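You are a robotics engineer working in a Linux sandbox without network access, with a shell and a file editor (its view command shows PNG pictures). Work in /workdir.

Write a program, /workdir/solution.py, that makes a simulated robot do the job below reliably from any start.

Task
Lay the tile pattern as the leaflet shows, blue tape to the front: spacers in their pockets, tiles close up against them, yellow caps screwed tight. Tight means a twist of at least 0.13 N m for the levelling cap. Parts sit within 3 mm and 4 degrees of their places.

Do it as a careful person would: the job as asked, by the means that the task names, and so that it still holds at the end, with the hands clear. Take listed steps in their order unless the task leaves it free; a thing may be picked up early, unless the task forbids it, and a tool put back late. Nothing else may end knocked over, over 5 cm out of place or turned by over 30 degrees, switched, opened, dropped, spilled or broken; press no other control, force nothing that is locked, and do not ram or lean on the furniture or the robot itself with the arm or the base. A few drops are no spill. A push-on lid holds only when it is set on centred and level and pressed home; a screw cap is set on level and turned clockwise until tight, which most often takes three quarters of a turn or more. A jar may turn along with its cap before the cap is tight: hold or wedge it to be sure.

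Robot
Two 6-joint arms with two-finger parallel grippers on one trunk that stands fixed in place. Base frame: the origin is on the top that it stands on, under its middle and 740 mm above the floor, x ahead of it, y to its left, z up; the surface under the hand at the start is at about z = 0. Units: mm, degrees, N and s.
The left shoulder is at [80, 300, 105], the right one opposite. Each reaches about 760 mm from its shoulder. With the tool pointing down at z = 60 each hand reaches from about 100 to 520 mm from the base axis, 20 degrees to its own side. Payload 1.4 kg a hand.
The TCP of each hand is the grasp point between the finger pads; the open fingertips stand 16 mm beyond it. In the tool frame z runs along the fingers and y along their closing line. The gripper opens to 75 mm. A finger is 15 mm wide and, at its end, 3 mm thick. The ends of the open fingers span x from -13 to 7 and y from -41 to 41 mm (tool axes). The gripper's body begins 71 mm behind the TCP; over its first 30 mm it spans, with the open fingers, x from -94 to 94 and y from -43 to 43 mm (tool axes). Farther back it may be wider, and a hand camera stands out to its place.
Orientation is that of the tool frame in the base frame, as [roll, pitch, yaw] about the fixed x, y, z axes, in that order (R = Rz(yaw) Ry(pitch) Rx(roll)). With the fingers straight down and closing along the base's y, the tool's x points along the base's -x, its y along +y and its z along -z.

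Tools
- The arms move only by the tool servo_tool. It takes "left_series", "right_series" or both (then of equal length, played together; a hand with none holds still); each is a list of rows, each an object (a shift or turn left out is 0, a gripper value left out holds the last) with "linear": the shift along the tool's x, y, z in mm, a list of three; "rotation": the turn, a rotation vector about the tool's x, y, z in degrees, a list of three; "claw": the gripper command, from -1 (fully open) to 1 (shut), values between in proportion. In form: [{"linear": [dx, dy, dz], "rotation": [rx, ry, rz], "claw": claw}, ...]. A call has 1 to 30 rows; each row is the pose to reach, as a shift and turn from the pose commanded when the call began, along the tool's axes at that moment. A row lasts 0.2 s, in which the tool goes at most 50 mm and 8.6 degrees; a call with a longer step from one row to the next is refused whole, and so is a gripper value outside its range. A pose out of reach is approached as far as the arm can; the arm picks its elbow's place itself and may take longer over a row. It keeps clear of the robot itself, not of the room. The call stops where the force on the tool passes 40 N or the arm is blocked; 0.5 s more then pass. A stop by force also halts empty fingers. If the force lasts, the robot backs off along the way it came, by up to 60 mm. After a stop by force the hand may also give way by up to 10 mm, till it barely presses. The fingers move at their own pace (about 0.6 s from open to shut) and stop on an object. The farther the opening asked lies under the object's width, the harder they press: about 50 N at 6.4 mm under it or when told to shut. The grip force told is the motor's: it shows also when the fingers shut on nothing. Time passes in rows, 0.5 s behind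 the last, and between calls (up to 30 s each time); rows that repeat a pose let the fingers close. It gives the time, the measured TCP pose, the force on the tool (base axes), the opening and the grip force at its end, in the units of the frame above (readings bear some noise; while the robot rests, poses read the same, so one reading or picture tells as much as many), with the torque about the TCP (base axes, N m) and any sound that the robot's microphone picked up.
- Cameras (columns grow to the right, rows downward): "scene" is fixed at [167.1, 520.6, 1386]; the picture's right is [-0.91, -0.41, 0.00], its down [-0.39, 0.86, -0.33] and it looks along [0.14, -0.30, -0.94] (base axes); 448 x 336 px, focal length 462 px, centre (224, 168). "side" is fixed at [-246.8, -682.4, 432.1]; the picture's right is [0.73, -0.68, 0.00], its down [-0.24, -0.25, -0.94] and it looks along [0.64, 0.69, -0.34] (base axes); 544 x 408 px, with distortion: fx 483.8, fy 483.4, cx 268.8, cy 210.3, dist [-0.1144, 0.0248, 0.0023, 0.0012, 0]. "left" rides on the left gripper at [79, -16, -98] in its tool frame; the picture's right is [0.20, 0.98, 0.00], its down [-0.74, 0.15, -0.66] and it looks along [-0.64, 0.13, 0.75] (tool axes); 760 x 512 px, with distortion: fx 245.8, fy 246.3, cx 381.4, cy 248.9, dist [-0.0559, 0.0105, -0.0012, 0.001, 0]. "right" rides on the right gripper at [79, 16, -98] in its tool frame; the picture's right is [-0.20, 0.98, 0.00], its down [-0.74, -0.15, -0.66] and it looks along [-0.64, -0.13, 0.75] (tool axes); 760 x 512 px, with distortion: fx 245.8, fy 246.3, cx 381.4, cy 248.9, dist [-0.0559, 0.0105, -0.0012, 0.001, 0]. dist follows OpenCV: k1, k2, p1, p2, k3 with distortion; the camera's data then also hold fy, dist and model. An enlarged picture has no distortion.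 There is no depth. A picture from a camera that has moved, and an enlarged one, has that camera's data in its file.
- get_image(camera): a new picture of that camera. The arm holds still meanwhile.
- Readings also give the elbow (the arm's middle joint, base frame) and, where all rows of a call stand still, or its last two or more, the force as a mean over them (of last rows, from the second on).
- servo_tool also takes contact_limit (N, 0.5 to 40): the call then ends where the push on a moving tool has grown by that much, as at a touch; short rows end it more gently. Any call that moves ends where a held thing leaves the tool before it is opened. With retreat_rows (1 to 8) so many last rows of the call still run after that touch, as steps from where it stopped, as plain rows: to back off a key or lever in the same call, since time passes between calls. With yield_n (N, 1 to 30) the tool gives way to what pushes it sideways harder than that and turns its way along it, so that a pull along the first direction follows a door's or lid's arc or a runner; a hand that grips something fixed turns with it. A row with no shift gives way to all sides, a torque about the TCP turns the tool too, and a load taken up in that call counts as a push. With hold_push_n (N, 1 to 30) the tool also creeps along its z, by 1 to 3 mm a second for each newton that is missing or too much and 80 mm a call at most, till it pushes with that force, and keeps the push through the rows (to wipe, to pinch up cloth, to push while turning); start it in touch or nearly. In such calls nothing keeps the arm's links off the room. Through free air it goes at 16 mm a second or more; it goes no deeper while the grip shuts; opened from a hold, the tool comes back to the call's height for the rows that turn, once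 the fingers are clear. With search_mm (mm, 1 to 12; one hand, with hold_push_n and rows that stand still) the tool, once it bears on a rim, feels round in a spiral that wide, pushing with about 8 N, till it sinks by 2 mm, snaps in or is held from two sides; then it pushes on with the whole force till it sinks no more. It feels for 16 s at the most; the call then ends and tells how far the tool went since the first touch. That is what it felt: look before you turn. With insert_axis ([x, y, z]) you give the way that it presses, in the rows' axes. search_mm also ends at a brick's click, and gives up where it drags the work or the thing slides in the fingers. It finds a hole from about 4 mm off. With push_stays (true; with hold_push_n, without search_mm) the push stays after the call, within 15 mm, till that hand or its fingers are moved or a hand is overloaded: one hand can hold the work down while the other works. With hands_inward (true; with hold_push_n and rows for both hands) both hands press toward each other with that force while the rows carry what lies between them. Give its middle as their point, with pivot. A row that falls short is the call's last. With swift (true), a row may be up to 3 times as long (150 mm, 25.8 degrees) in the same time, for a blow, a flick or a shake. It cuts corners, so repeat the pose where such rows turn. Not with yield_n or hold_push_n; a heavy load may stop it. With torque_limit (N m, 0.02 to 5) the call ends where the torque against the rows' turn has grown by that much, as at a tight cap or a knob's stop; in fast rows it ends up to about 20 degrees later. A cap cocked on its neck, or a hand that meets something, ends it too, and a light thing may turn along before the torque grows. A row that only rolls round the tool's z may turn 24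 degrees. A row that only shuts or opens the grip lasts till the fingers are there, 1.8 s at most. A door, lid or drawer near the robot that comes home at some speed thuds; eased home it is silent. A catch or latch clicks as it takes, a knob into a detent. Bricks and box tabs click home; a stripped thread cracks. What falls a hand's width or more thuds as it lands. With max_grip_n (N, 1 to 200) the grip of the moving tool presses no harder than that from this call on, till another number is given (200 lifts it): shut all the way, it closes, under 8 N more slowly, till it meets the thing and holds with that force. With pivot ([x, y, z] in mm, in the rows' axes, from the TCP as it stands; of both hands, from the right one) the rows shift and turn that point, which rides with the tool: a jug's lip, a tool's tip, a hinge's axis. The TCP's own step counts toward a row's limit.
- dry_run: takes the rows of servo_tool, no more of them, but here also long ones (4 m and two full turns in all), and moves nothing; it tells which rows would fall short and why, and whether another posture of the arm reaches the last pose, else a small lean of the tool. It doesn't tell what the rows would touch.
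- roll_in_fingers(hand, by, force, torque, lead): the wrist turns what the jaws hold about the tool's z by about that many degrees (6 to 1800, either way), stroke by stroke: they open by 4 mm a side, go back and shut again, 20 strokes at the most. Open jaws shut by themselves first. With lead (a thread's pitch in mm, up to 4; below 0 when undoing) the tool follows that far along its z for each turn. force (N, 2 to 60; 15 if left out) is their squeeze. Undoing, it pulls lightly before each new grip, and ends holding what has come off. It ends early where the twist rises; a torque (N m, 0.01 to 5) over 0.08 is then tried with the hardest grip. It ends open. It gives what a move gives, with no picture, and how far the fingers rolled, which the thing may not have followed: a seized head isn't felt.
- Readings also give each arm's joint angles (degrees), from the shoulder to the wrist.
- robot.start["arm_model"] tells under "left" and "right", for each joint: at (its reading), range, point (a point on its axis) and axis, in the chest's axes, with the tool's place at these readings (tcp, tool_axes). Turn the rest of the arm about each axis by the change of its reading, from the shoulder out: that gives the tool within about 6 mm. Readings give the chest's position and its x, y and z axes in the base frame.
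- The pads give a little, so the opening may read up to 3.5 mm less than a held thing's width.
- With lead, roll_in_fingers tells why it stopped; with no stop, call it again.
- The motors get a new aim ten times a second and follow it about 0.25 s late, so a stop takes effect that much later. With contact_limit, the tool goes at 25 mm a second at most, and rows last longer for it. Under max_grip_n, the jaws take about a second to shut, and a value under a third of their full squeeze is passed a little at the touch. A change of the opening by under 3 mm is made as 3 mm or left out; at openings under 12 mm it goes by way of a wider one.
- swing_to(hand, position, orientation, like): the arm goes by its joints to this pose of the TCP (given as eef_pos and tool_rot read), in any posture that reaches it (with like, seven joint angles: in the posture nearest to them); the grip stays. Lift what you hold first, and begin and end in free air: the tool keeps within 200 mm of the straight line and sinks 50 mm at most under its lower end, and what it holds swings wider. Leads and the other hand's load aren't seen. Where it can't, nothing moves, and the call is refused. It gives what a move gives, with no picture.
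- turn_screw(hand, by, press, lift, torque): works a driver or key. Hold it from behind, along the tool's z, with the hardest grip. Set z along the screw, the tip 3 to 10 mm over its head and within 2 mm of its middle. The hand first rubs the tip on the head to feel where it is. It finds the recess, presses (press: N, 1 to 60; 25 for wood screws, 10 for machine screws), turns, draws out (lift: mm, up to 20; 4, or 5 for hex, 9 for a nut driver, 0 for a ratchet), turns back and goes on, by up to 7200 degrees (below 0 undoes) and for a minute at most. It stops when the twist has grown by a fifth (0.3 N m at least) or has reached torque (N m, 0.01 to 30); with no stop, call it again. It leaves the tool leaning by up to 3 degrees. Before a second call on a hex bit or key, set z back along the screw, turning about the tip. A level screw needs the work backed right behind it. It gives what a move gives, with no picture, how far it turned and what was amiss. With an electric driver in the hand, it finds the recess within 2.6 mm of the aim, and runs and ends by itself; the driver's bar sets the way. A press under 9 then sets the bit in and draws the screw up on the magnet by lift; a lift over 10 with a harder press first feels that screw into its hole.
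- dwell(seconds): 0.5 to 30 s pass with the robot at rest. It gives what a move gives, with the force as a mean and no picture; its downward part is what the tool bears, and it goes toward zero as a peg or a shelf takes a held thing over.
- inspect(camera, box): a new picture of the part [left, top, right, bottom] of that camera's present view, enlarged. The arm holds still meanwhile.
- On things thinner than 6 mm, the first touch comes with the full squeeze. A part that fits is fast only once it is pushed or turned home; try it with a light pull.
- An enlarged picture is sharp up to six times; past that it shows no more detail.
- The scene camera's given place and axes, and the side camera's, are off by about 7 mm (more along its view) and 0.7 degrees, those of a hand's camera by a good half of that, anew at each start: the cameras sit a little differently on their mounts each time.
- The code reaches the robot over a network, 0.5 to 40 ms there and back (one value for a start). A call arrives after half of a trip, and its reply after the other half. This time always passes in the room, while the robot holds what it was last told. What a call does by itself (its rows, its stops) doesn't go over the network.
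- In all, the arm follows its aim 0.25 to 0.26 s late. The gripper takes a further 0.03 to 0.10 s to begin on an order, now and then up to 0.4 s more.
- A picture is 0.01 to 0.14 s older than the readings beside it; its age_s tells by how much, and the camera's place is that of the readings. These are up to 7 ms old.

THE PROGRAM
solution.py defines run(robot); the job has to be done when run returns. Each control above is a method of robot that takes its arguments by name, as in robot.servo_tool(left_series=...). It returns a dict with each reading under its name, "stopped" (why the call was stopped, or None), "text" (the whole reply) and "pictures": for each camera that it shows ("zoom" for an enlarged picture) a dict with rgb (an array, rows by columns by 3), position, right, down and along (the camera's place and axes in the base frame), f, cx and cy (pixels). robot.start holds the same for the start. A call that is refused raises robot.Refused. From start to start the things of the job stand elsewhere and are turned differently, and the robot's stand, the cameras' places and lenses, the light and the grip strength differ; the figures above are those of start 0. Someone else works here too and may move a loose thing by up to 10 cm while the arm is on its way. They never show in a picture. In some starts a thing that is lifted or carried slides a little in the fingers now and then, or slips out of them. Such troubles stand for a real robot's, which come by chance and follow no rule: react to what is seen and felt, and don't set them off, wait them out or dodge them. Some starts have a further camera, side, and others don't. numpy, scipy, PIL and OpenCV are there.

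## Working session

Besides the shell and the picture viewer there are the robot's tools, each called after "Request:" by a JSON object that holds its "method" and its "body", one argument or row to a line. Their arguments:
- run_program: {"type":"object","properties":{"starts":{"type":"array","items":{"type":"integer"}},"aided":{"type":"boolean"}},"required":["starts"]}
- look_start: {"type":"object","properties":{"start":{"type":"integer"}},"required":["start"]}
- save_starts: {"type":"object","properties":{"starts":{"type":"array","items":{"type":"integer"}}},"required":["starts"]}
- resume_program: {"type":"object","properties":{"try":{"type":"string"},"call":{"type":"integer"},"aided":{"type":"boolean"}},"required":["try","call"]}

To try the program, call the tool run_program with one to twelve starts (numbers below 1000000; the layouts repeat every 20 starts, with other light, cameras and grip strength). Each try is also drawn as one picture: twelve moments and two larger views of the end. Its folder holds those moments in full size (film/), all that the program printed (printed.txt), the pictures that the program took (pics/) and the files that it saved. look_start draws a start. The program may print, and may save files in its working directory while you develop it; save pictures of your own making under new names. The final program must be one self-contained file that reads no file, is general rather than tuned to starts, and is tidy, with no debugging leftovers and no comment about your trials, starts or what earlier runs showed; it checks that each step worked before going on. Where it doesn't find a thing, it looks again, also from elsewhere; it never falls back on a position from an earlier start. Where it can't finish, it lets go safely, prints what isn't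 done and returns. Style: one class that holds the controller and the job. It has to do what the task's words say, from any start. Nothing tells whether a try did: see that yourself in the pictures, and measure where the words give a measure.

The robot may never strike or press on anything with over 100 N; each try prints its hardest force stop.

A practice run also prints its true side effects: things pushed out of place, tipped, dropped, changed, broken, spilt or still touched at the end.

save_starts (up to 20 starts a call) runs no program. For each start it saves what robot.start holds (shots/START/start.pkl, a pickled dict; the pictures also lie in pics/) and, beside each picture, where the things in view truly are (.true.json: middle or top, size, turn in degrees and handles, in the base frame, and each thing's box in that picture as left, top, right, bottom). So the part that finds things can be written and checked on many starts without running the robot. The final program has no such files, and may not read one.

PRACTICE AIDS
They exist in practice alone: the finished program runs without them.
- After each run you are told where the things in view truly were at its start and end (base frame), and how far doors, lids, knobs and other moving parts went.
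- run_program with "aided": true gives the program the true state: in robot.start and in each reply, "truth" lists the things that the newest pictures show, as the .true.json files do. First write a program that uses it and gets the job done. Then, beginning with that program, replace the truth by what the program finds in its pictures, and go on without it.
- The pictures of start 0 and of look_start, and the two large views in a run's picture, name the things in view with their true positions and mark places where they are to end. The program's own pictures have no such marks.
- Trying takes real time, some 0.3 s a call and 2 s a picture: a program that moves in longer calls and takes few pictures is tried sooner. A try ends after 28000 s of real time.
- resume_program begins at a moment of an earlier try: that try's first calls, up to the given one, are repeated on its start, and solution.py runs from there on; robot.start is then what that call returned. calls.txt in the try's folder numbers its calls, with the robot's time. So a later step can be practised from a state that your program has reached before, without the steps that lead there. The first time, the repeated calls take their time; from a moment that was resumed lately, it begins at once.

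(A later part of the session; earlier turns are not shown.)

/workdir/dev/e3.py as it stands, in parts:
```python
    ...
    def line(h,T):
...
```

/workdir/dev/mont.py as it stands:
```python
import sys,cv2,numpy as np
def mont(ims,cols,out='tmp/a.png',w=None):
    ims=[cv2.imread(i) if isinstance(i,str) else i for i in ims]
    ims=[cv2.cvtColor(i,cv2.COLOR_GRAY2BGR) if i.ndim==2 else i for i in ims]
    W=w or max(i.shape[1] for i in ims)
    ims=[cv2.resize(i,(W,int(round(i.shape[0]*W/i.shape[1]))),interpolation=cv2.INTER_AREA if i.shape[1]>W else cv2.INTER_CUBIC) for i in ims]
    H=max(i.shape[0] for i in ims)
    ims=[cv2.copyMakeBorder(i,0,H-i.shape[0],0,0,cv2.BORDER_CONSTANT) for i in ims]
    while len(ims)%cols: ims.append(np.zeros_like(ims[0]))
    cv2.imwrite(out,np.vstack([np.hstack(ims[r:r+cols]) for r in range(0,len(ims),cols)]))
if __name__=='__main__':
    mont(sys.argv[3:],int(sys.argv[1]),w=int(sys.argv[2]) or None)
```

View /workdir/tmp/a.png

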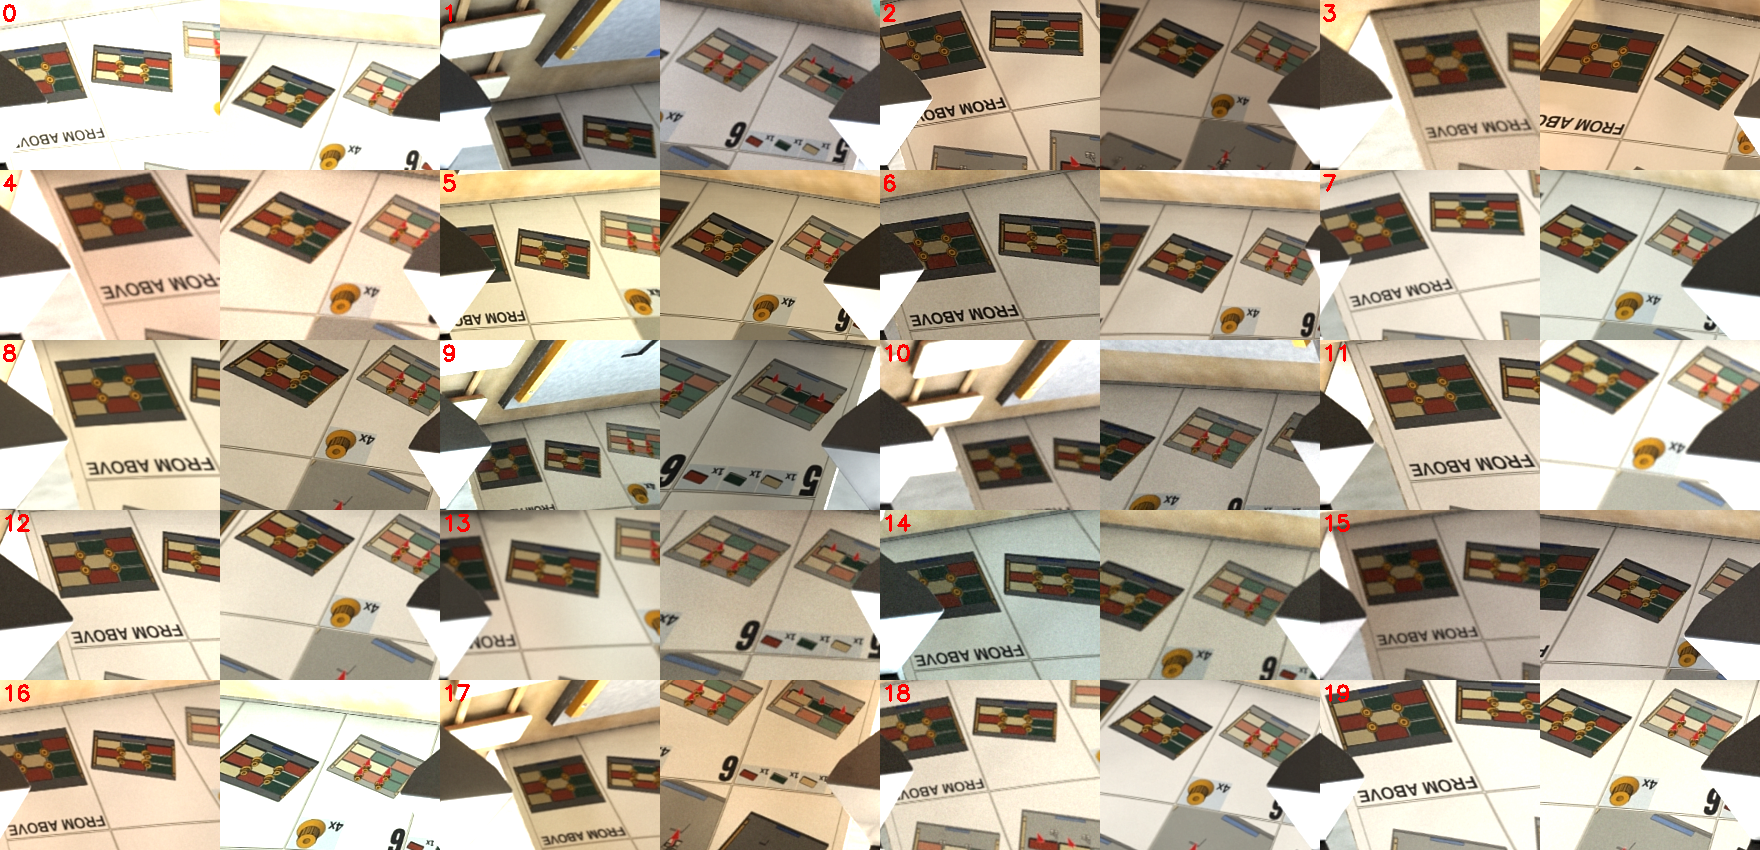

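Request:
{"method": "run_program", "body": {
  "starts": [0,2,5,6,7,14],
  "aided": true
}}

```text
start 0: the program crashed; ended at 147 s after 158 calls; force stops 0; side effects: none; picture: runs/006_start0/film.png
truly, at the start (base frame, mm): backer board middle [370.0, 40.0, 23.0], turned -90.0 degrees; glazed tile middle [370.0, 425.0, 23.0], turned -90.0 degrees; glazed tile middle [265.0, 295.0, 23.0], turned -90.0 degrees; glazed tile middle [370.0, -215.0, 23.0], turned -90.0 degrees; glazed tile middle [475.0, 295.0, 23.0], turned -90.0 degrees; glazed tile middle [475.0, -215.0, 23.0], turned -90.0 degrees; glazed tile middle [265.0, 425.0, 23.0], turned -90.0 degrees; glazed tile middle [265.0, -215.0, 23.0], turned -90.0 degrees; glazed tile middle [370.0, 295.0, 23.0], turned -90.0 degrees; glazed tile middle [475.0, 425.0, 23.0], turned -90.0 degrees; levelling spacer middle [250.0, -310.0, 32.0], turned -90.0 degrees; levelling spacer middle [330.0, -310.0, 32.0], turned -90.0 degrees; levelling spacer middle [410.0, -310.0, 32.0], turned -90.0 degrees; levelling spacer middle [490.0, -310.0, 32.0], turned -90.0 degrees; levelling cap middle [250.0, -372.0, 24.0], turned -90.0 degrees; levelling cap middle [328.0, -390.0, 24.0], turned -78.0 degrees
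truly, at the end (base frame, mm): backer board middle [370.0, 40.0, 23.0], turned -90.0 degrees; glazed tile middle [370.0, 425.0, 23.0], turned -90.0 degrees; glazed tile middle [265.0, 295.0, 23.0], turned -90.0 degrees; glazed tile middle [370.0, -215.0, 23.0], turned -90.0 degrees; glazed tile middle [475.0, 295.0, 23.0], turned -90.0 degrees; glazed tile middle [475.0, -215.0, 23.0], turned -90.0 degrees; glazed tile middle [265.0, 425.0, 23.0], turned -90.0 degrees; glazed tile middle [265.0, -215.0, 23.0], turned -90.0 degrees; glazed tile middle [370.0, 295.0, 23.0], turned -90.0 degrees; glazed tile middle [475.0, 425.0, 23.0], turned -90.0 degrees; levelling spacer middle [250.0, -310.0, 32.0], turned -90.0 degrees; levelling spacer middle [330.0, -310.0, 32.0], turned -90.0 degrees; levelling spacer middle [410.0, -310.0, 32.0], turned -90.0 degrees; levelling spacer middle [490.0, -310.0, 32.0], turned -90.0 degrees; levelling cap middle [250.0, -372.0, 24.0], turned -90.0 degrees; levelling cap middle [328.0, -390.0, 24.0], turned -78.0 degrees
Traceback (most recent call last):
  File "solution.py", line 95, in run
    x.servo(h,[{'claw':-1}]); line(h,home)
                              ~~~~^^^^^^^^
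  File "solution.py", line 80, in line
    x.servo(h,rr)
    ~~~~~~~^^^^^^
  File "solution.py", line 11, in servo
    s.r=s.rb.servo_tool(**{h+'_series':rows},**k)
        ~~~~~~~~~~~~~~~^^^^^^^^^^^^^^^^^^^^^^^^^^
Refused: row 1 steps farther than a row can; nothing moved

start 2: the program crashed; ended at 146 s after 158 calls; force stops 0; side effects: none; picture: runs/006_start2/film.png
truly, at the start (base frame, mm): backer board middle [370.0, 40.0, 23.0], turned -90.0 degrees; glazed tile middle [370.0, 425.0, 23.0], turned -90.0 degrees; glazed tile middle [265.0, 295.0, 23.0], turned -90.0 degrees; glazed tile middle [370.0, -215.0, 23.0], turned -90.0 degrees; glazed tile middle [475.0, 295.0, 23.0], turned -90.0 degrees; glazed tile middle [475.0, -215.0, 23.0], turned -90.0 degrees; glazed tile middle [265.0, 425.0, 23.0], turned -90.0 degrees; glazed tile middle [265.0, -215.0, 23.0], turned -90.0 degrees; glazed tile middle [370.0, 295.0, 23.0], turned -90.0 degrees; glazed tile middle [475.0, 425.0, 23.0], turned -90.0 degrees; levelling spacer middle [250.0, -310.0, 32.0], turned -90.0 degrees; levelling spacer middle [330.0, -310.0, 32.0], turned -90.0 degrees; levelling spacer middle [393.0, -293.0, 32.0], turned -109.0 degrees; levelling spacer middle [490.0, -310.0, 32.0], turned -90.0 degrees; levelling cap middle [250.0, -372.0, 24.0], turned -90.0 degrees; levelling cap middle [330.0, -372.0, 24.0], turned -90.0 degrees
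truly, at the end (base frame, mm): backer board middle [370.0, 40.0, 23.0], turned -90.0 degrees; glazed tile middle [370.0, 425.0, 23.0], turned -90.0 degrees; glazed tile middle [265.0, 295.0, 23.0], turned -90.0 degrees; glazed tile middle [370.0, -215.0, 23.0], turned -90.0 degrees; glazed tile middle [475.0, 295.0, 23.0], turned -90.0 degrees; glazed tile middle [475.0, -215.0, 23.0], turned -90.0 degrees; glazed tile middle [265.0, 425.0, 23.0], turned -90.0 degrees; glazed tile middle [265.0, -215.0, 23.0], turned -90.0 degrees; glazed tile middle [370.0, 295.0, 23.0], turned -90.0 degrees; glazed tile middle [475.0, 425.0, 23.0], turned -90.0 degrees; levelling spacer middle [250.0, -310.0, 32.0], turned -90.0 degrees; levelling spacer middle [330.0, -310.0, 32.0], turned -90.0 degrees; levelling spacer middle [393.0, -293.0, 32.0], turned -109.0 degrees; levelling spacer middle [490.0, -310.0, 32.0], turned -90.0 degrees; levelling cap middle [250.0, -372.0, 24.0], turned -90.0 degrees; levelling cap middle [330.0, -372.0, 24.0], turned -90.0 degrees
Traceback (most recent call last):
  File "solution.py", line 95, in run
    x.servo(h,[{'claw':-1}]); line(h,home)
                              ~~~~^^^^^^^^
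  File "solution.py", line 80, in line
    x.servo(h,rr)
    ~~~~~~~^^^^^^
  File "solution.py", line 11, in servo
    s.r=s.rb.servo_tool(**{h+'_series':rows},**k)
        ~~~~~~~~~~~~~~~^^^^^^^^^^^^^^^^^^^^^^^^^^
Refused: row 1 steps farther than a row can; nothing moved

start 5: the program crashed; ended at 146 s after 158 calls; force stops 0; side effects: none; picture: runs/006_start5/film.png
truly, at the start (base frame, mm): backer board middle [370.0, 40.0, 23.0], turned -90.0 degrees; glazed tile middle [370.0, 425.0, 23.0], turned -90.0 degrees; glazed tile middle [265.0, 295.0, 23.0], turned -90.0 degrees; glazed tile middle [370.0, -215.0, 23.0], turned -90.0 degrees; glazed tile middle [475.0, 295.0, 23.0], turned -90.0 degrees; glazed tile middle [475.0, -215.0, 23.0], turned -90.0 degrees; glazed tile middle [265.0, 425.0, 23.0], turned -90.0 degrees; glazed tile middle [265.0, -215.0, 23.0], turned -90.0 degrees; glazed tile middle [370.0, 295.0, 23.0], turned -90.0 degrees; glazed tile middle [475.0, 425.0, 23.0], turned -90.0 degrees; levelling spacer middle [250.0, -310.0, 32.0], turned -90.0 degrees; levelling spacer middle [330.0, -310.0, 32.0], turned -90.0 degrees; levelling spacer middle [410.0, -310.0, 32.0], turned -90.0 degrees; levelling spacer middle [490.0, -310.0, 32.0], turned -90.0 degrees; levelling cap middle [235.0, -391.0, 24.0], turned -148.0 degrees; levelling cap middle [330.0, -372.0, 24.0], turned -90.0 degrees
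truly, at the end (base frame, mm): backer board middle [370.0, 40.0, 23.0], turned -90.0 degrees; glazed tile middle [370.0, 425.0, 23.0], turned -90.0 degrees; glazed tile middle [265.0, 295.0, 23.0], turned -90.0 degrees; glazed tile middle [370.0, -215.0, 23.0], turned -90.0 degrees; glazed tile middle [475.0, 295.0, 23.0], turned -90.0 degrees; glazed tile middle [475.0, -215.0, 23.0], turned -90.0 degrees; glazed tile middle [265.0, 425.0, 23.0], turned -90.0 degrees; glazed tile middle [265.0, -215.0, 23.0], turned -90.0 degrees; glazed tile middle [370.0, 295.0, 23.0], turned -90.0 degrees; glazed tile middle [475.0, 425.0, 23.0], turned -90.0 degrees; levelling spacer middle [250.0, -310.0, 32.0], turned -90.0 degrees; levelling spacer middle [330.0, -310.0, 32.0], turned -90.0 degrees; levelling spacer middle [410.0, -310.0, 32.0], turned -90.0 degrees; levelling spacer middle [490.0, -310.0, 32.0], turned -90.0 degrees; levelling cap middle [235.0, -391.0, 24.0], turned -148.0 degrees; levelling cap middle [330.0, -372.0, 24.0], turned -90.0 degrees
Traceback (most recent call last):
  File "solution.py", line 95, in run
    x.servo(h,[{'claw':-1}]); line(h,home)
                              ~~~~^^^^^^^^
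  File "solution.py", line 80, in line
    x.servo(h,rr)
    ~~~~~~~^^^^^^
  File "solution.py", line 11, in servo
    s.r=s.rb.servo_tool(**{h+'_series':rows},**k)
        ~~~~~~~~~~~~~~~^^^^^^^^^^^^^^^^^^^^^^^^^^
Refused: row 1 steps farther than a row can; nothing moved

start 6: the program crashed; ended at 146 s after 158 calls; force stops 0; side effects: none; picture: runs/006_start6/film.png
truly, at the start (base frame, mm): backer board middle [370.0, 40.0, 23.0], turned -90.0 degrees; glazed tile middle [370.0, 425.0, 23.0], turned -90.0 degrees; glazed tile middle [265.0, 295.0, 23.0], turned -90.0 degrees; glazed tile middle [370.0, -215.0, 23.0], turned -90.0 degrees; glazed tile middle [475.0, 295.0, 23.0], turned -90.0 degrees; glazed tile middle [475.0, -215.0, 23.0], turned -90.0 degrees; glazed tile middle [265.0, 425.0, 23.0], turned -90.0 degrees; glazed tile middle [265.0, -215.0, 23.0], turned -90.0 degrees; glazed tile middle [370.0, 295.0, 23.0], turned -90.0 degrees; glazed tile middle [475.0, 425.0, 23.0], turned -90.0 degrees; levelling spacer middle [250.0, -310.0, 32.0], turned -90.0 degrees; levelling spacer middle [331.0, -296.0, 32.0], turned 140.0 degrees; levelling spacer middle [398.0, -297.0, 32.0], turned -126.0 degrees; levelling spacer middle [490.0, -310.0, 32.0], turned -90.0 degrees; levelling cap middle [250.0, -372.0, 24.0], turned -90.0 degrees; levelling cap middle [330.0, -372.0, 24.0], turned -90.0 degrees
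truly, at the end (base frame, mm): backer board middle [370.0, 40.0, 23.0], turned -90.0 degrees; glazed tile middle [370.0, 425.0, 23.0], turned -90.0 degrees; glazed tile middle [265.0, 295.0, 23.0], turned -90.0 degrees; glazed tile middle [370.0, -215.0, 23.0], turned -90.0 degrees; glazed tile middle [475.0, 295.0, 23.0], turned -90.0 degrees; glazed tile middle [475.0, -215.0, 23.0], turned -90.0 degrees; glazed tile middle [265.0, 425.0, 23.0], turned -90.0 degrees; glazed tile middle [265.0, -215.0, 23.0], turned -90.0 degrees; glazed tile middle [370.0, 295.0, 23.0], turned -90.0 degrees; glazed tile middle [475.0, 425.0, 23.0], turned -90.0 degrees; levelling spacer middle [250.0, -310.0, 32.0], turned -90.0 degrees; levelling spacer middle [331.0, -296.0, 32.0], turned 140.0 degrees; levelling spacer middle [398.0, -297.0, 32.0], turned -126.0 degrees; levelling spacer middle [490.0, -310.0, 32.0], turned -90.0 degrees; levelling cap middle [250.0, -372.0, 24.0], turned -90.0 degrees; levelling cap middle [330.0, -372.0, 24.0], turned -90.0 degrees
Traceback (most recent call last):
  File "solution.py", line 95, in run
    x.servo(h,[{'claw':-1}]); line(h,home)
                              ~~~~^^^^^^^^
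  File "solution.py", line 80, in line
    x.servo(h,rr)
    ~~~~~~~^^^^^^
  File "solution.py", line 11, in servo
    s.r=s.rb.servo_tool(**{h+'_series':rows},**k)
        ~~~~~~~~~~~~~~~^^^^^^^^^^^^^^^^^^^^^^^^^^
Refused: row 1 steps farther than a row can; nothing moved

start 7: the program crashed; ended at 146 s after 158 calls; force stops 0; side effects: none; picture: runs/006_start7/film.png
truly, at the start (base frame, mm): backer board middle [370.0, 40.0, 23.0], turned -90.0 degrees; glazed tile middle [370.0, 425.0, 23.0], turned -90.0 degrees; glazed tile middle [265.0, 295.0, 23.0], turned -90.0 degrees; glazed tile middle [370.0, -215.0, 23.0], turned -90.0 degrees; glazed tile middle [475.0, 295.0, 23.0], turned -90.0 degrees; glazed tile middle [475.0, -215.0, 23.0], turned -90.0 degrees; glazed tile middle [265.0, 425.0, 23.0], turned -90.0 degrees; glazed tile middle [265.0, -215.0, 23.0], turned -90.0 degrees; glazed tile middle [370.0, 295.0, 23.0], turned -90.0 degrees; glazed tile middle [475.0, 425.0, 23.0], turned -90.0 degrees; levelling spacer middle [250.0, -310.0, 32.0], turned -90.0 degrees; levelling spacer middle [330.0, -310.0, 32.0], turned -90.0 degrees; levelling spacer middle [410.0, -310.0, 32.0], turned -90.0 degrees; levelling spacer middle [509.0, -315.0, 32.0], turned 74.0 degrees; levelling cap middle [250.0, -372.0, 24.0], turned -90.0 degrees; levelling cap middle [313.0, -371.0, 24.0], turned -135.0 degrees
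truly, at the end (base frame, mm): backer board middle [370.0, 40.0, 23.0], turned -90.0 degrees; glazed tile middle [370.0, 425.0, 23.0], turned -90.0 degrees; glazed tile middle [265.0, 295.0, 23.0], turned -90.0 degrees; glazed tile middle [370.0, -215.0, 23.0], turned -90.0 degrees; glazed tile middle [475.0, 295.0, 23.0], turned -90.0 degrees; glazed tile middle [475.0, -215.0, 23.0], turned -90.0 degrees; glazed tile middle [265.0, 425.0, 23.0], turned -90.0 degrees; glazed tile middle [265.0, -215.0, 23.0], turned -90.0 degrees; glazed tile middle [370.0, 295.0, 23.0], turned -90.0 degrees; glazed tile middle [475.0, 425.0, 23.0], turned -90.0 degrees; levelling spacer middle [250.0, -310.0, 32.0], turned -90.0 degrees; levelling spacer middle [330.0, -310.0, 32.0], turned -90.0 degrees; levelling spacer middle [410.0, -310.0, 32.0], turned -90.0 degrees; levelling spacer middle [509.0, -315.0, 32.0], turned 74.0 degrees; levelling cap middle [250.0, -372.0, 24.0], turned -90.0 degrees; levelling cap middle [313.0, -371.0, 24.0], turned -135.0 degrees
Traceback (most recent call last):
  File "solution.py", line 95, in run
    x.servo(h,[{'claw':-1}]); line(h,home)
                              ~~~~^^^^^^^^
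  File "solution.py", line 80, in line
    x.servo(h,rr)
    ~~~~~~~^^^^^^
  File "solution.py", line 11, in servo
    s.r=s.rb.servo_tool(**{h+'_series':rows},**k)
        ~~~~~~~~~~~~~~~^^^^^^^^^^^^^^^^^^^^^^^^^^
Refused: row 1 steps farther than a row can; nothing moved

start 14: the program crashed; ended at 145 s after 158 calls; force stops 0; side effects: none; picture: runs/006_start14/film.png
truly, at the start (base frame, mm): backer board middle [370.0, 40.0, 23.0], turned -90.0 degrees; glazed tile middle [370.0, 425.0, 23.0], turned -90.0 degrees; glazed tile middle [265.0, 295.0, 23.0], turned -90.0 degrees; glazed tile middle [370.0, -215.0, 23.0], turned -90.0 degrees; glazed tile middle [475.0, 295.0, 23.0], turned -90.0 degrees; glazed tile middle [475.0, -215.0, 23.0], turned -90.0 degrees; glazed tile middle [265.0, 425.0, 23.0], turned -90.0 degrees; glazed tile middle [265.0, -215.0, 23.0], turned -90.0 degrees; glazed tile middle [370.0, 295.0, 23.0], turned -90.0 degrees; glazed tile middle [475.0, 425.0, 23.0], turned -90.0 degrees; levelling spacer middle [250.0, -310.0, 32.0], turned -90.0 degrees; levelling spacer middle [330.0, -310.0, 32.0], turned -90.0 degrees; levelling spacer middle [410.0, -310.0, 32.0], turned -90.0 degrees; levelling spacer middle [490.0, -310.0, 32.0], turned -90.0 degrees; levelling cap middle [264.0, -390.0, 24.0], turned 67.0 degrees; levelling cap middle [330.0, -372.0, 24.0], turned -90.0 degrees
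truly, at the end (base frame, mm): backer board middle [370.0, 40.0, 23.0], turned -90.0 degrees; glazed tile middle [370.0, 425.0, 23.0], turned -90.0 degrees; glazed tile middle [265.0, 295.0, 23.0], turned -90.0 degrees; glazed tile middle [370.0, -215.0, 23.0], turned -90.0 degrees; glazed tile middle [475.0, 295.0, 23.0], turned -90.0 degrees; glazed tile middle [475.0, -215.0, 23.0], turned -90.0 degrees; glazed tile middle [265.0, 425.0, 23.0], turned -90.0 degrees; glazed tile middle [265.0, -215.0, 23.0], turned -90.0 degrees; glazed tile middle [370.0, 295.0, 23.0], turned -90.0 degrees; glazed tile middle [475.0, 425.0, 23.0], turned -90.0 degrees; levelling spacer middle [250.0, -310.0, 32.0], turned -90.0 degrees; levelling spacer middle [330.0, -310.0, 32.0], turned -90.0 degrees; levelling spacer middle [410.0, -310.0, 32.0], turned -90.0 degrees; levelling spacer middle [490.0, -310.0, 32.0], turned -90.0 degrees; levelling cap middle [264.0, -390.0, 24.0], turned 67.0 degrees; levelling cap middle [330.0, -372.0, 24.0], turned -90.0 degrees
Traceback (most recent call last):
  File "solution.py", line 95, in run
    x.servo(h,[{'claw':-1}]); line(h,home)
                              ~~~~^^^^^^^^
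  File "solution.py", line 80, in line
    x.servo(h,rr)
    ~~~~~~~^^^^^^
  File "solution.py", line 11, in servo
    s.r=s.rb.servo_tool(**{h+'_series':rows},**k)
        ~~~~~~~~~~~~~~~^^^^^^^^^^^^^^^^^^^^^^^^^^
Refused: row 1 steps farther than a row can; nothing moved
```

```bash
cd /workdir; ls -lt --time-style=full-iso runs | head -8; df -h /workdir; du -sh runs/*
```

```text
total 44
drwxr-xr-x 4 agent agent 4096 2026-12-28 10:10:25.340007661 +0000 006_start0
drwxr-xr-x 4 agent agent 4096 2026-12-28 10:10:21.304007490 +0000 006_start14
drwxr-xr-x 4 agent agent 4096 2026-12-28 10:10:17.392007325 +0000 006_start6
drwxr-xr-x 4 agent agent 4096 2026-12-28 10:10:17.380007325 +0000 006_start7
drwxr-xr-x 4 agent agent 4096 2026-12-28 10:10:16.900007305 +0000 006_start5
drwxr-xr-x 4 agent agent 4096 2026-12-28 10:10:09.448006990 +0000 006_start2
drwxr-xr-x 4 agent agent 4096 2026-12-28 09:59:29.463979997 +0000 005_start22
Filesystem      Size  Used Avail Use% Mounted on
/dev/vda        252G  1.8G   80G   3% /
1.6M	runs/002_start12
8.2M	runs/003_start1
30M	runs/004_start0
6.3M	runs/005_start0
5.7M	runs/005_start22
51M	runs/006_start0
54M	runs/006_start14
45M	runs/006_start2
47M	runs/006_start5
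50M	runs/006_start6
45M	runs/006_start7
```

```bash
cd /workdir
ls runs/006_start2/pics | tr '\n' ' ' | sed 's/[0-9]*_[a-z]*.json//g'; P=runs/006_start2/pics; python3 dev/mont.py 3 600 $(ls $P/*.png | sed -n '5p;7p;9p;11p;13p;16p;39p;42p;48p')
```

```text
 000_left.png  000_right.png  000_scene.png  000_side.png  003_right.png  006_right.png  009_right.png  011_right.png  014_right.png  016_right.png  017_zoom.png  019_right.png  021_right.png  023_right.png  025_right.png  028_right.png  030_right.png  032_right.png  035_right.png  037_right.png  039_right.png  040_zoom.png  042_right.png  044_right.png  047_right.png  049_right.png  051_right.png  054_right.png  057_right.png  059_right.png  062_right.png  065_right.png  066_zoom.png  068_right.png  070_right.png  072_right.png  074_right.png  078_right.png  079_zoom.png  081_right.png  082_zoom.png  084_right.png  085_zoom.png  088_right.png  089_zoom.png  095_left.png  098_left.png  100_left.png  103_left.png  105_left.png  107_left.png  108_zoom.png  111_left.png  113_left.png  115_left.png  117_left.png  119_left.png  122_left.png  124_left.png  126_left.png  129_left.png  131_left.png  132_zoom.png  134_left.png  136_left.png  138_left.png  140_left.png  143_left.png  145_left.png  147_left.png  149_left.png  152_left.png  154_left.png  155_zoom.png  157_left.png  160_left.png  162_left.png  164_left.png  167_left.png  168_zoom.png  170_left.png  171_zoom.png  173_left.png  174_zoom.png  177_left.png  178_zoom.png 
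```

View /workdir/tmp/a.png

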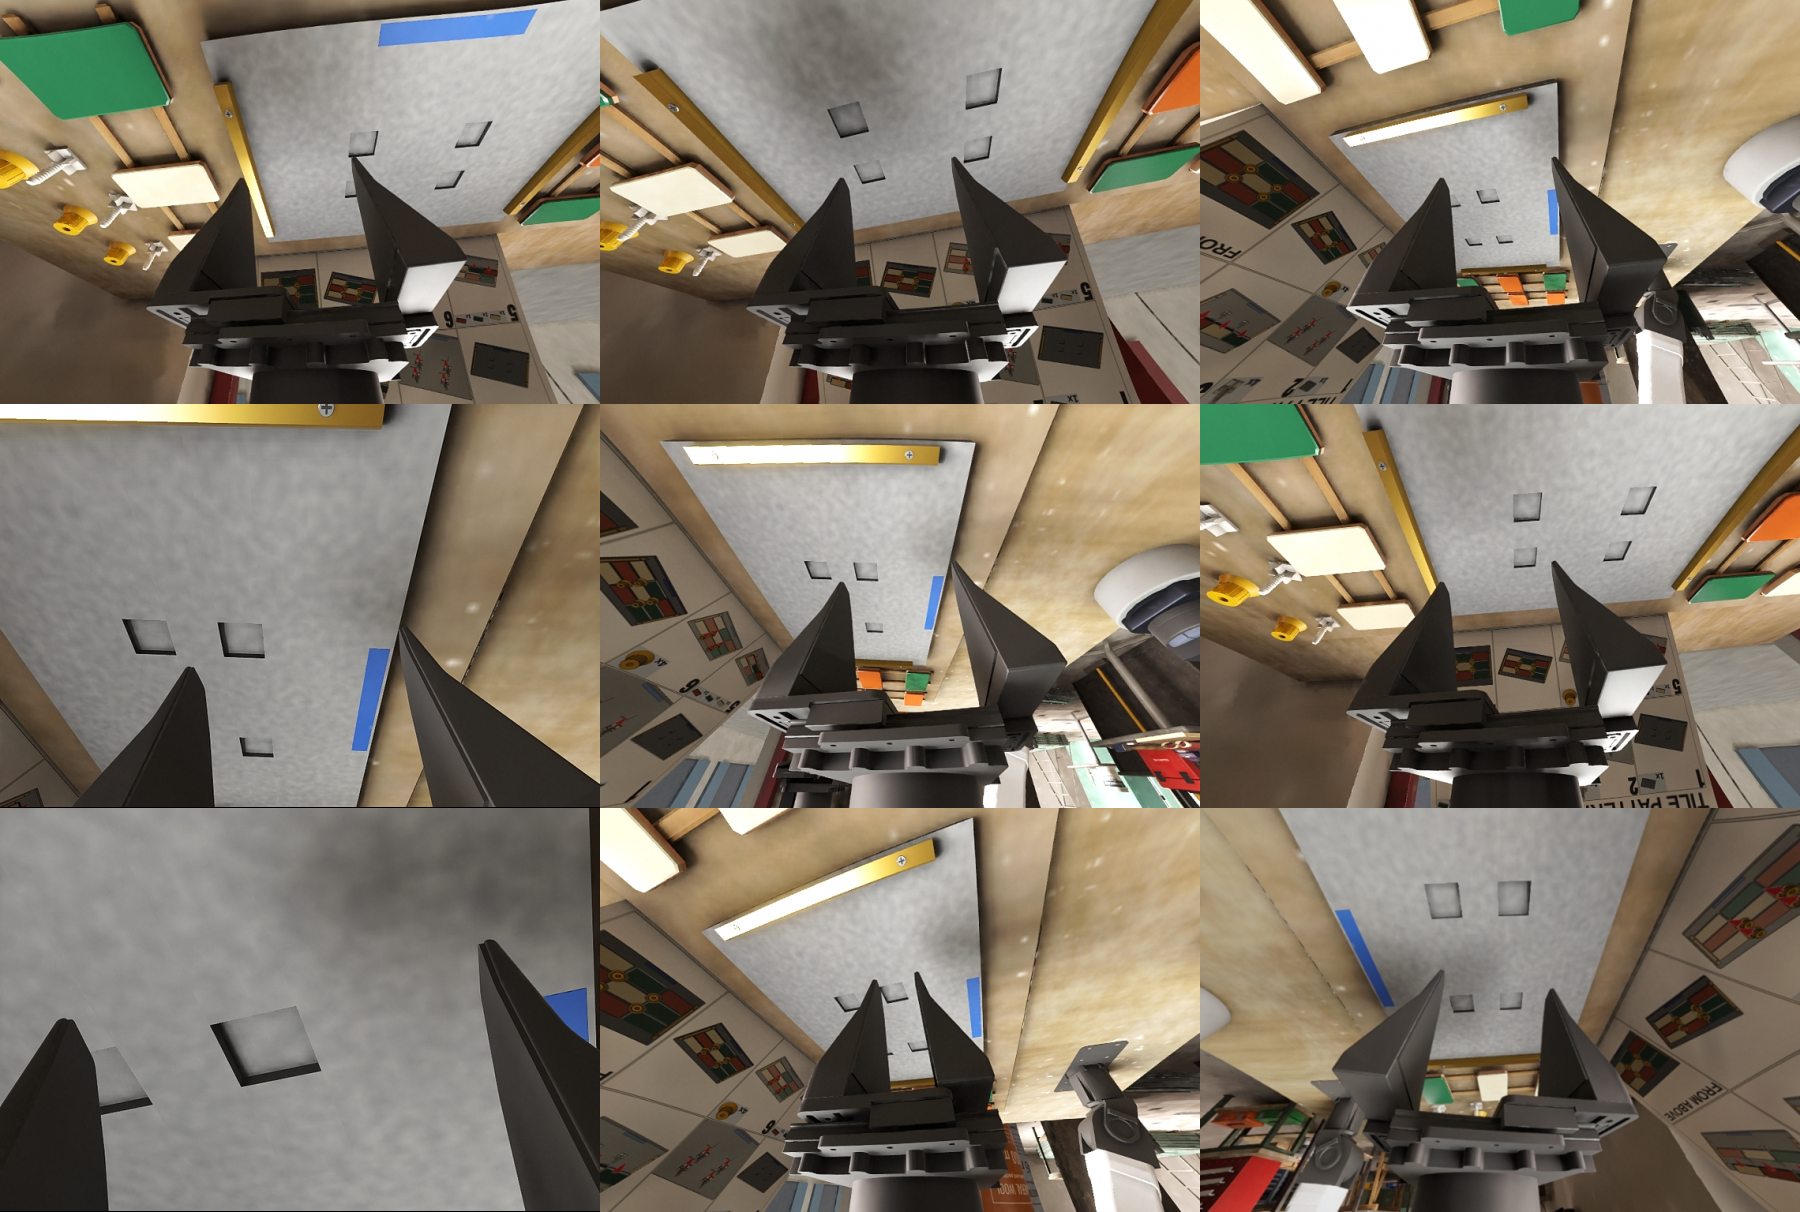

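```bash
cd /workdir; cat > dev/vlib.py <<'EOF'
import sys; sys.path.insert(0,'/workdir/dev')
from xlib import *
from mont import mont
import json,glob,os
np.set_printoptions(precision=2,suppress=True,linewidth=200)
def loadpic(f):
    p=json.load(open(f[:-4]+'.json')); p={k:(np.array(v) if isinstance(v,list) else v) for k,v in p.items()}
    p['rgb']=cv2.imread(f)[:,:,::-1].copy(); p['file']=f; return p
def camT(p):
    T=np.eye(4); T[:3,:3]=Rot.from_matrix(np.c_[p['right'],p['down'],p['along']]).as_matrix(); T[:3,3]=p['position']; return T
def pj(p,Xc):
    z=np.maximum(Xc[...,2],1e-3); x=Xc[...,0]/z; y=Xc[...,1]/z
    if 'dist' in p:
        k1,k2,p1,p2,k3=p['dist']; r2=np.minimum(x*x+y*y,6); g=1+k1*r2+k2*r2*r2
        x,y=x*g+2*p1*x*y+p2*(r2+2*x*x),y*g+p1*(r2+2*y*y)+2*p2*x*y
    return np.stack([p['cx']+p['f']*x,p['cy']+p.get('fy',p['f'])*y],-1)
def ap(T,X): return np.asarray(X,float)@T[:3,:3].T+T[:3,3]
inv=np.linalg.inv
def frame(x=0,y=0,z=0,yaw=0):
    T=np.eye(4); T[:3,:3]=Rot.from_euler('z',yaw,degrees=True).as_matrix(); T[:3,3]=x,y,z; return T
def twist(v):
    T=np.eye(4); T[:3,:3]=Rot.from_rotvec(v[3:],degrees=True).as_matrix(); T[:3,3]=v[:3]; return T
def untwist(T): return np.r_[T[:3,3],Rot.from_matrix(T[:3,:3]).as_rotvec(degrees=True)]
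def ortho(p,CO,ur,vr,res=1,z=0):
    U,V=np.meshgrid(np.arange(ur[0],ur[1],res),np.arange(vr[1],vr[0],-res))
    uv=pj(p,ap(CO,np.stack([U,V,U*0+z],-1))).astype(np.float32)-.5
    return cv2.remap(p['rgb'],uv[...,0],uv[...,1],cv2.INTER_LINEAR)
EOF
cat > dev/t.py <<'EOF'
from vlib import *
fs=sorted(glob.glob('runs/006_start2/pics/*.png'))
B=frame(370,40,24,-90); ims=[]
for i in (4,6,8,12,15,16,47,49,52):
    p=loadpic(fs[i]); o=ortho(p,inv(camT(p))@B,(-200,200),(-140,140),2/3)[:,:,::-1].copy()
    f=lambda u,v:(int((u+200)*1.5),int((140-v)*1.5))
    cv2.rectangle(o,f(-168,115),f(168,-115),(0,0,255))
    for a in(-52,52):
        for b in(-27,27): cv2.rectangle(o,f(a-13,b+13),f(a+13,b-13),(0,0,255))
    ims.append(o)
mont(ims,3)
EOF
python3 dev/t.py
```

```text
(no output)
```

View /workdir/tmp/a.png

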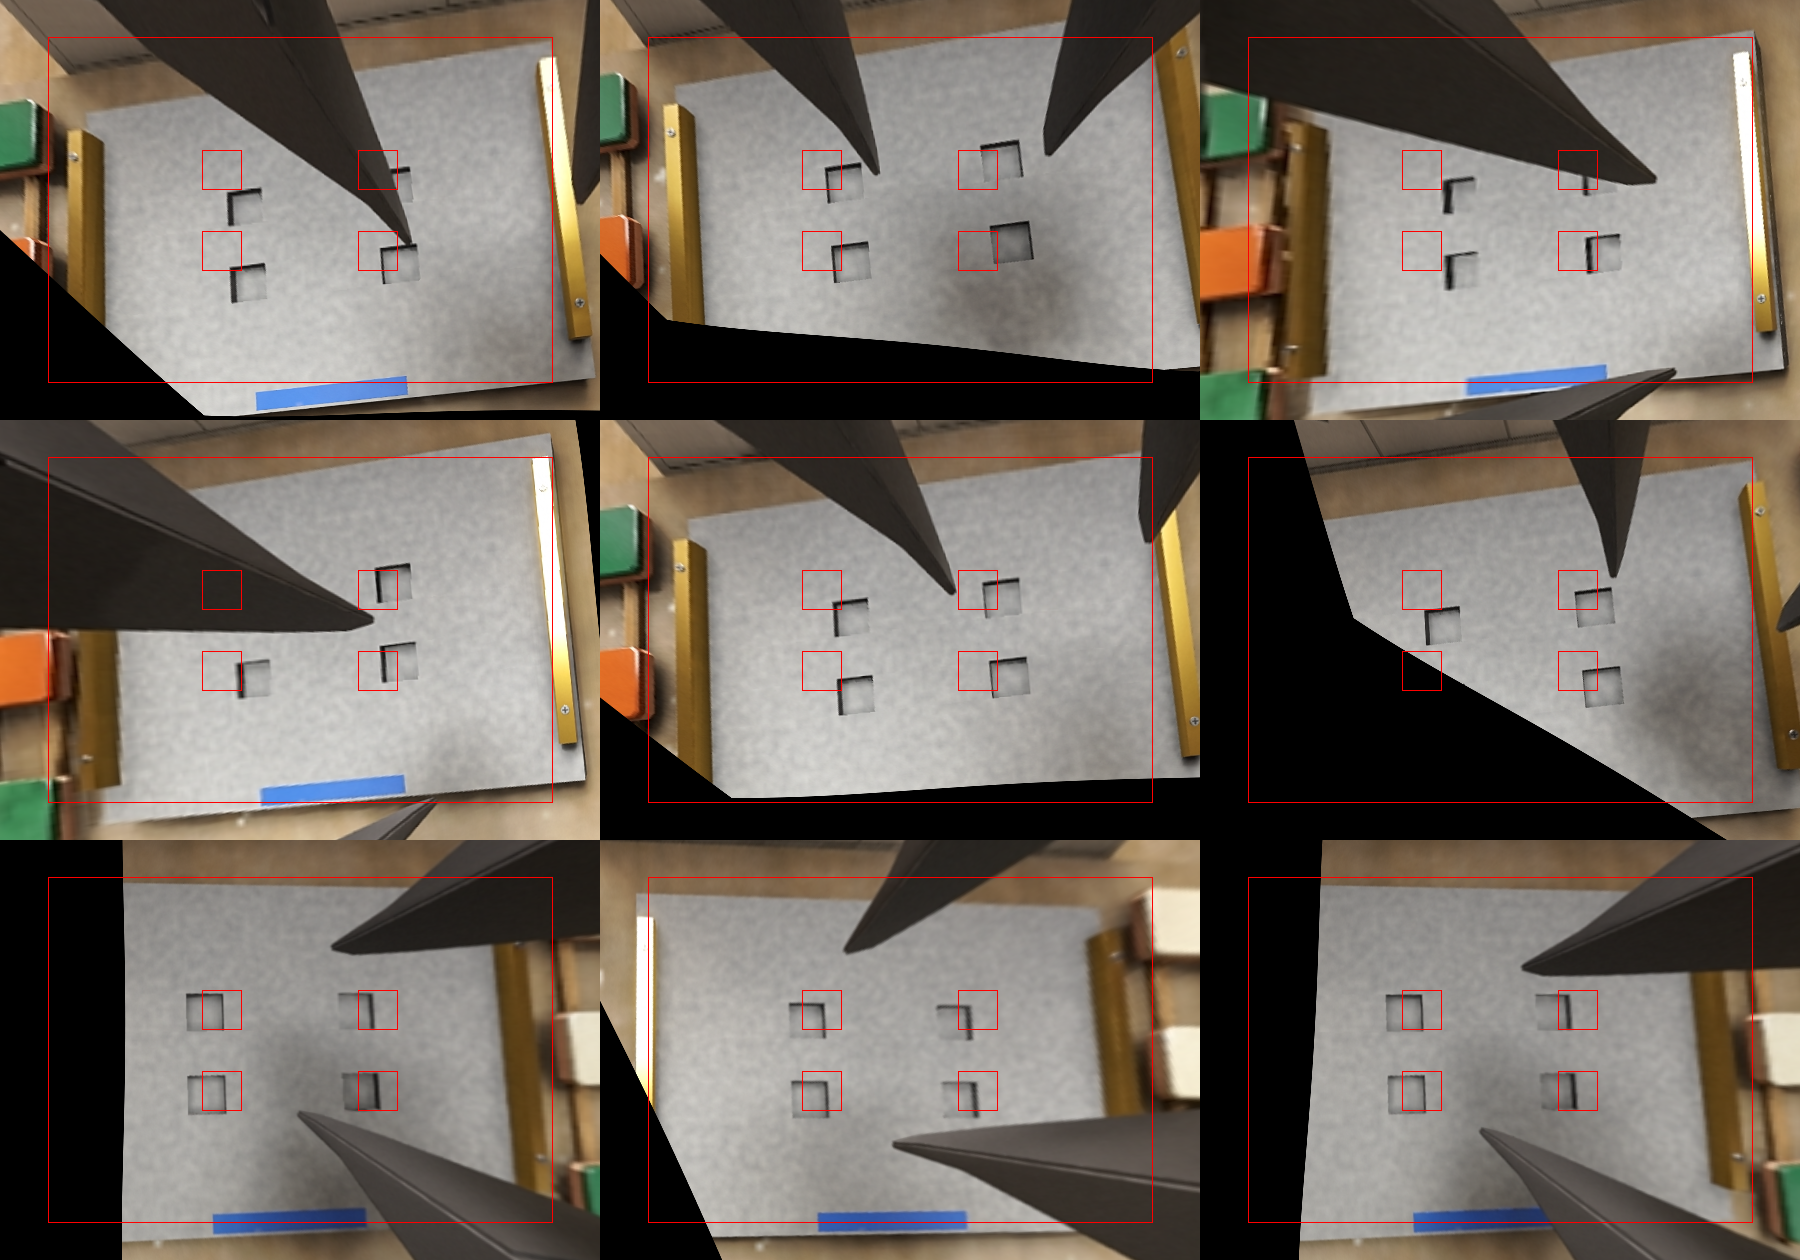

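```bash
cd /workdir; cat > dev/t.py <<'EOF'
from vlib import *
fs=sorted(glob.glob('runs/006_start0/pics/*.png'))
print(fs[37:45])
def grid(im,x0,y0,s,step=20):
    im=im.copy()
    for x in range((x0//step+1)*step,x0+int(im.shape[1]/s),step):
        cv2.line(im,(int((x-x0)*s),0),(int((x-x0)*s),8),(0,0,255)); cv2.putText(im,str(x),(int((x-x0)*s)-12,20),0,.4,(0,0,255))
    for y in range((y0//step+1)*step,y0+int(im.shape[0]/s),step):
        cv2.line(im,(0,int((y-y0)*s)),(8,int((y-y0)*s)),(0,0,255)); cv2.putText(im,str(y),(10,int((y-y0)*s)+4),0,.4,(0,0,255))
    return im
g=lambda a:(255*(a/255.)**.55).astype(np.uint8)
ims=[grid(cv2.resize(g(cv2.imread(fs[i])[190:512,180:620]),None,fx=2,fy=2,interpolation=cv2.INTER_CUBIC),180,190,2) for i in (37,43)]
ims+=[g(cv2.imread(fs[i])) for i in (38,44)]
mont(ims,2)
EOF
python3 dev/t.py
```

```text
['runs/006_start0/pics/078_right.png', 'runs/006_start0/pics/079_zoom.png', 'runs/006_start0/pics/081_right.png', 'runs/006_start0/pics/082_zoom.png', 'runs/006_start0/pics/084_right.png', 'runs/006_start0/pics/085_zoom.png', 'runs/006_start0/pics/088_right.png', 'runs/006_start0/pics/089_zoom.png']
```

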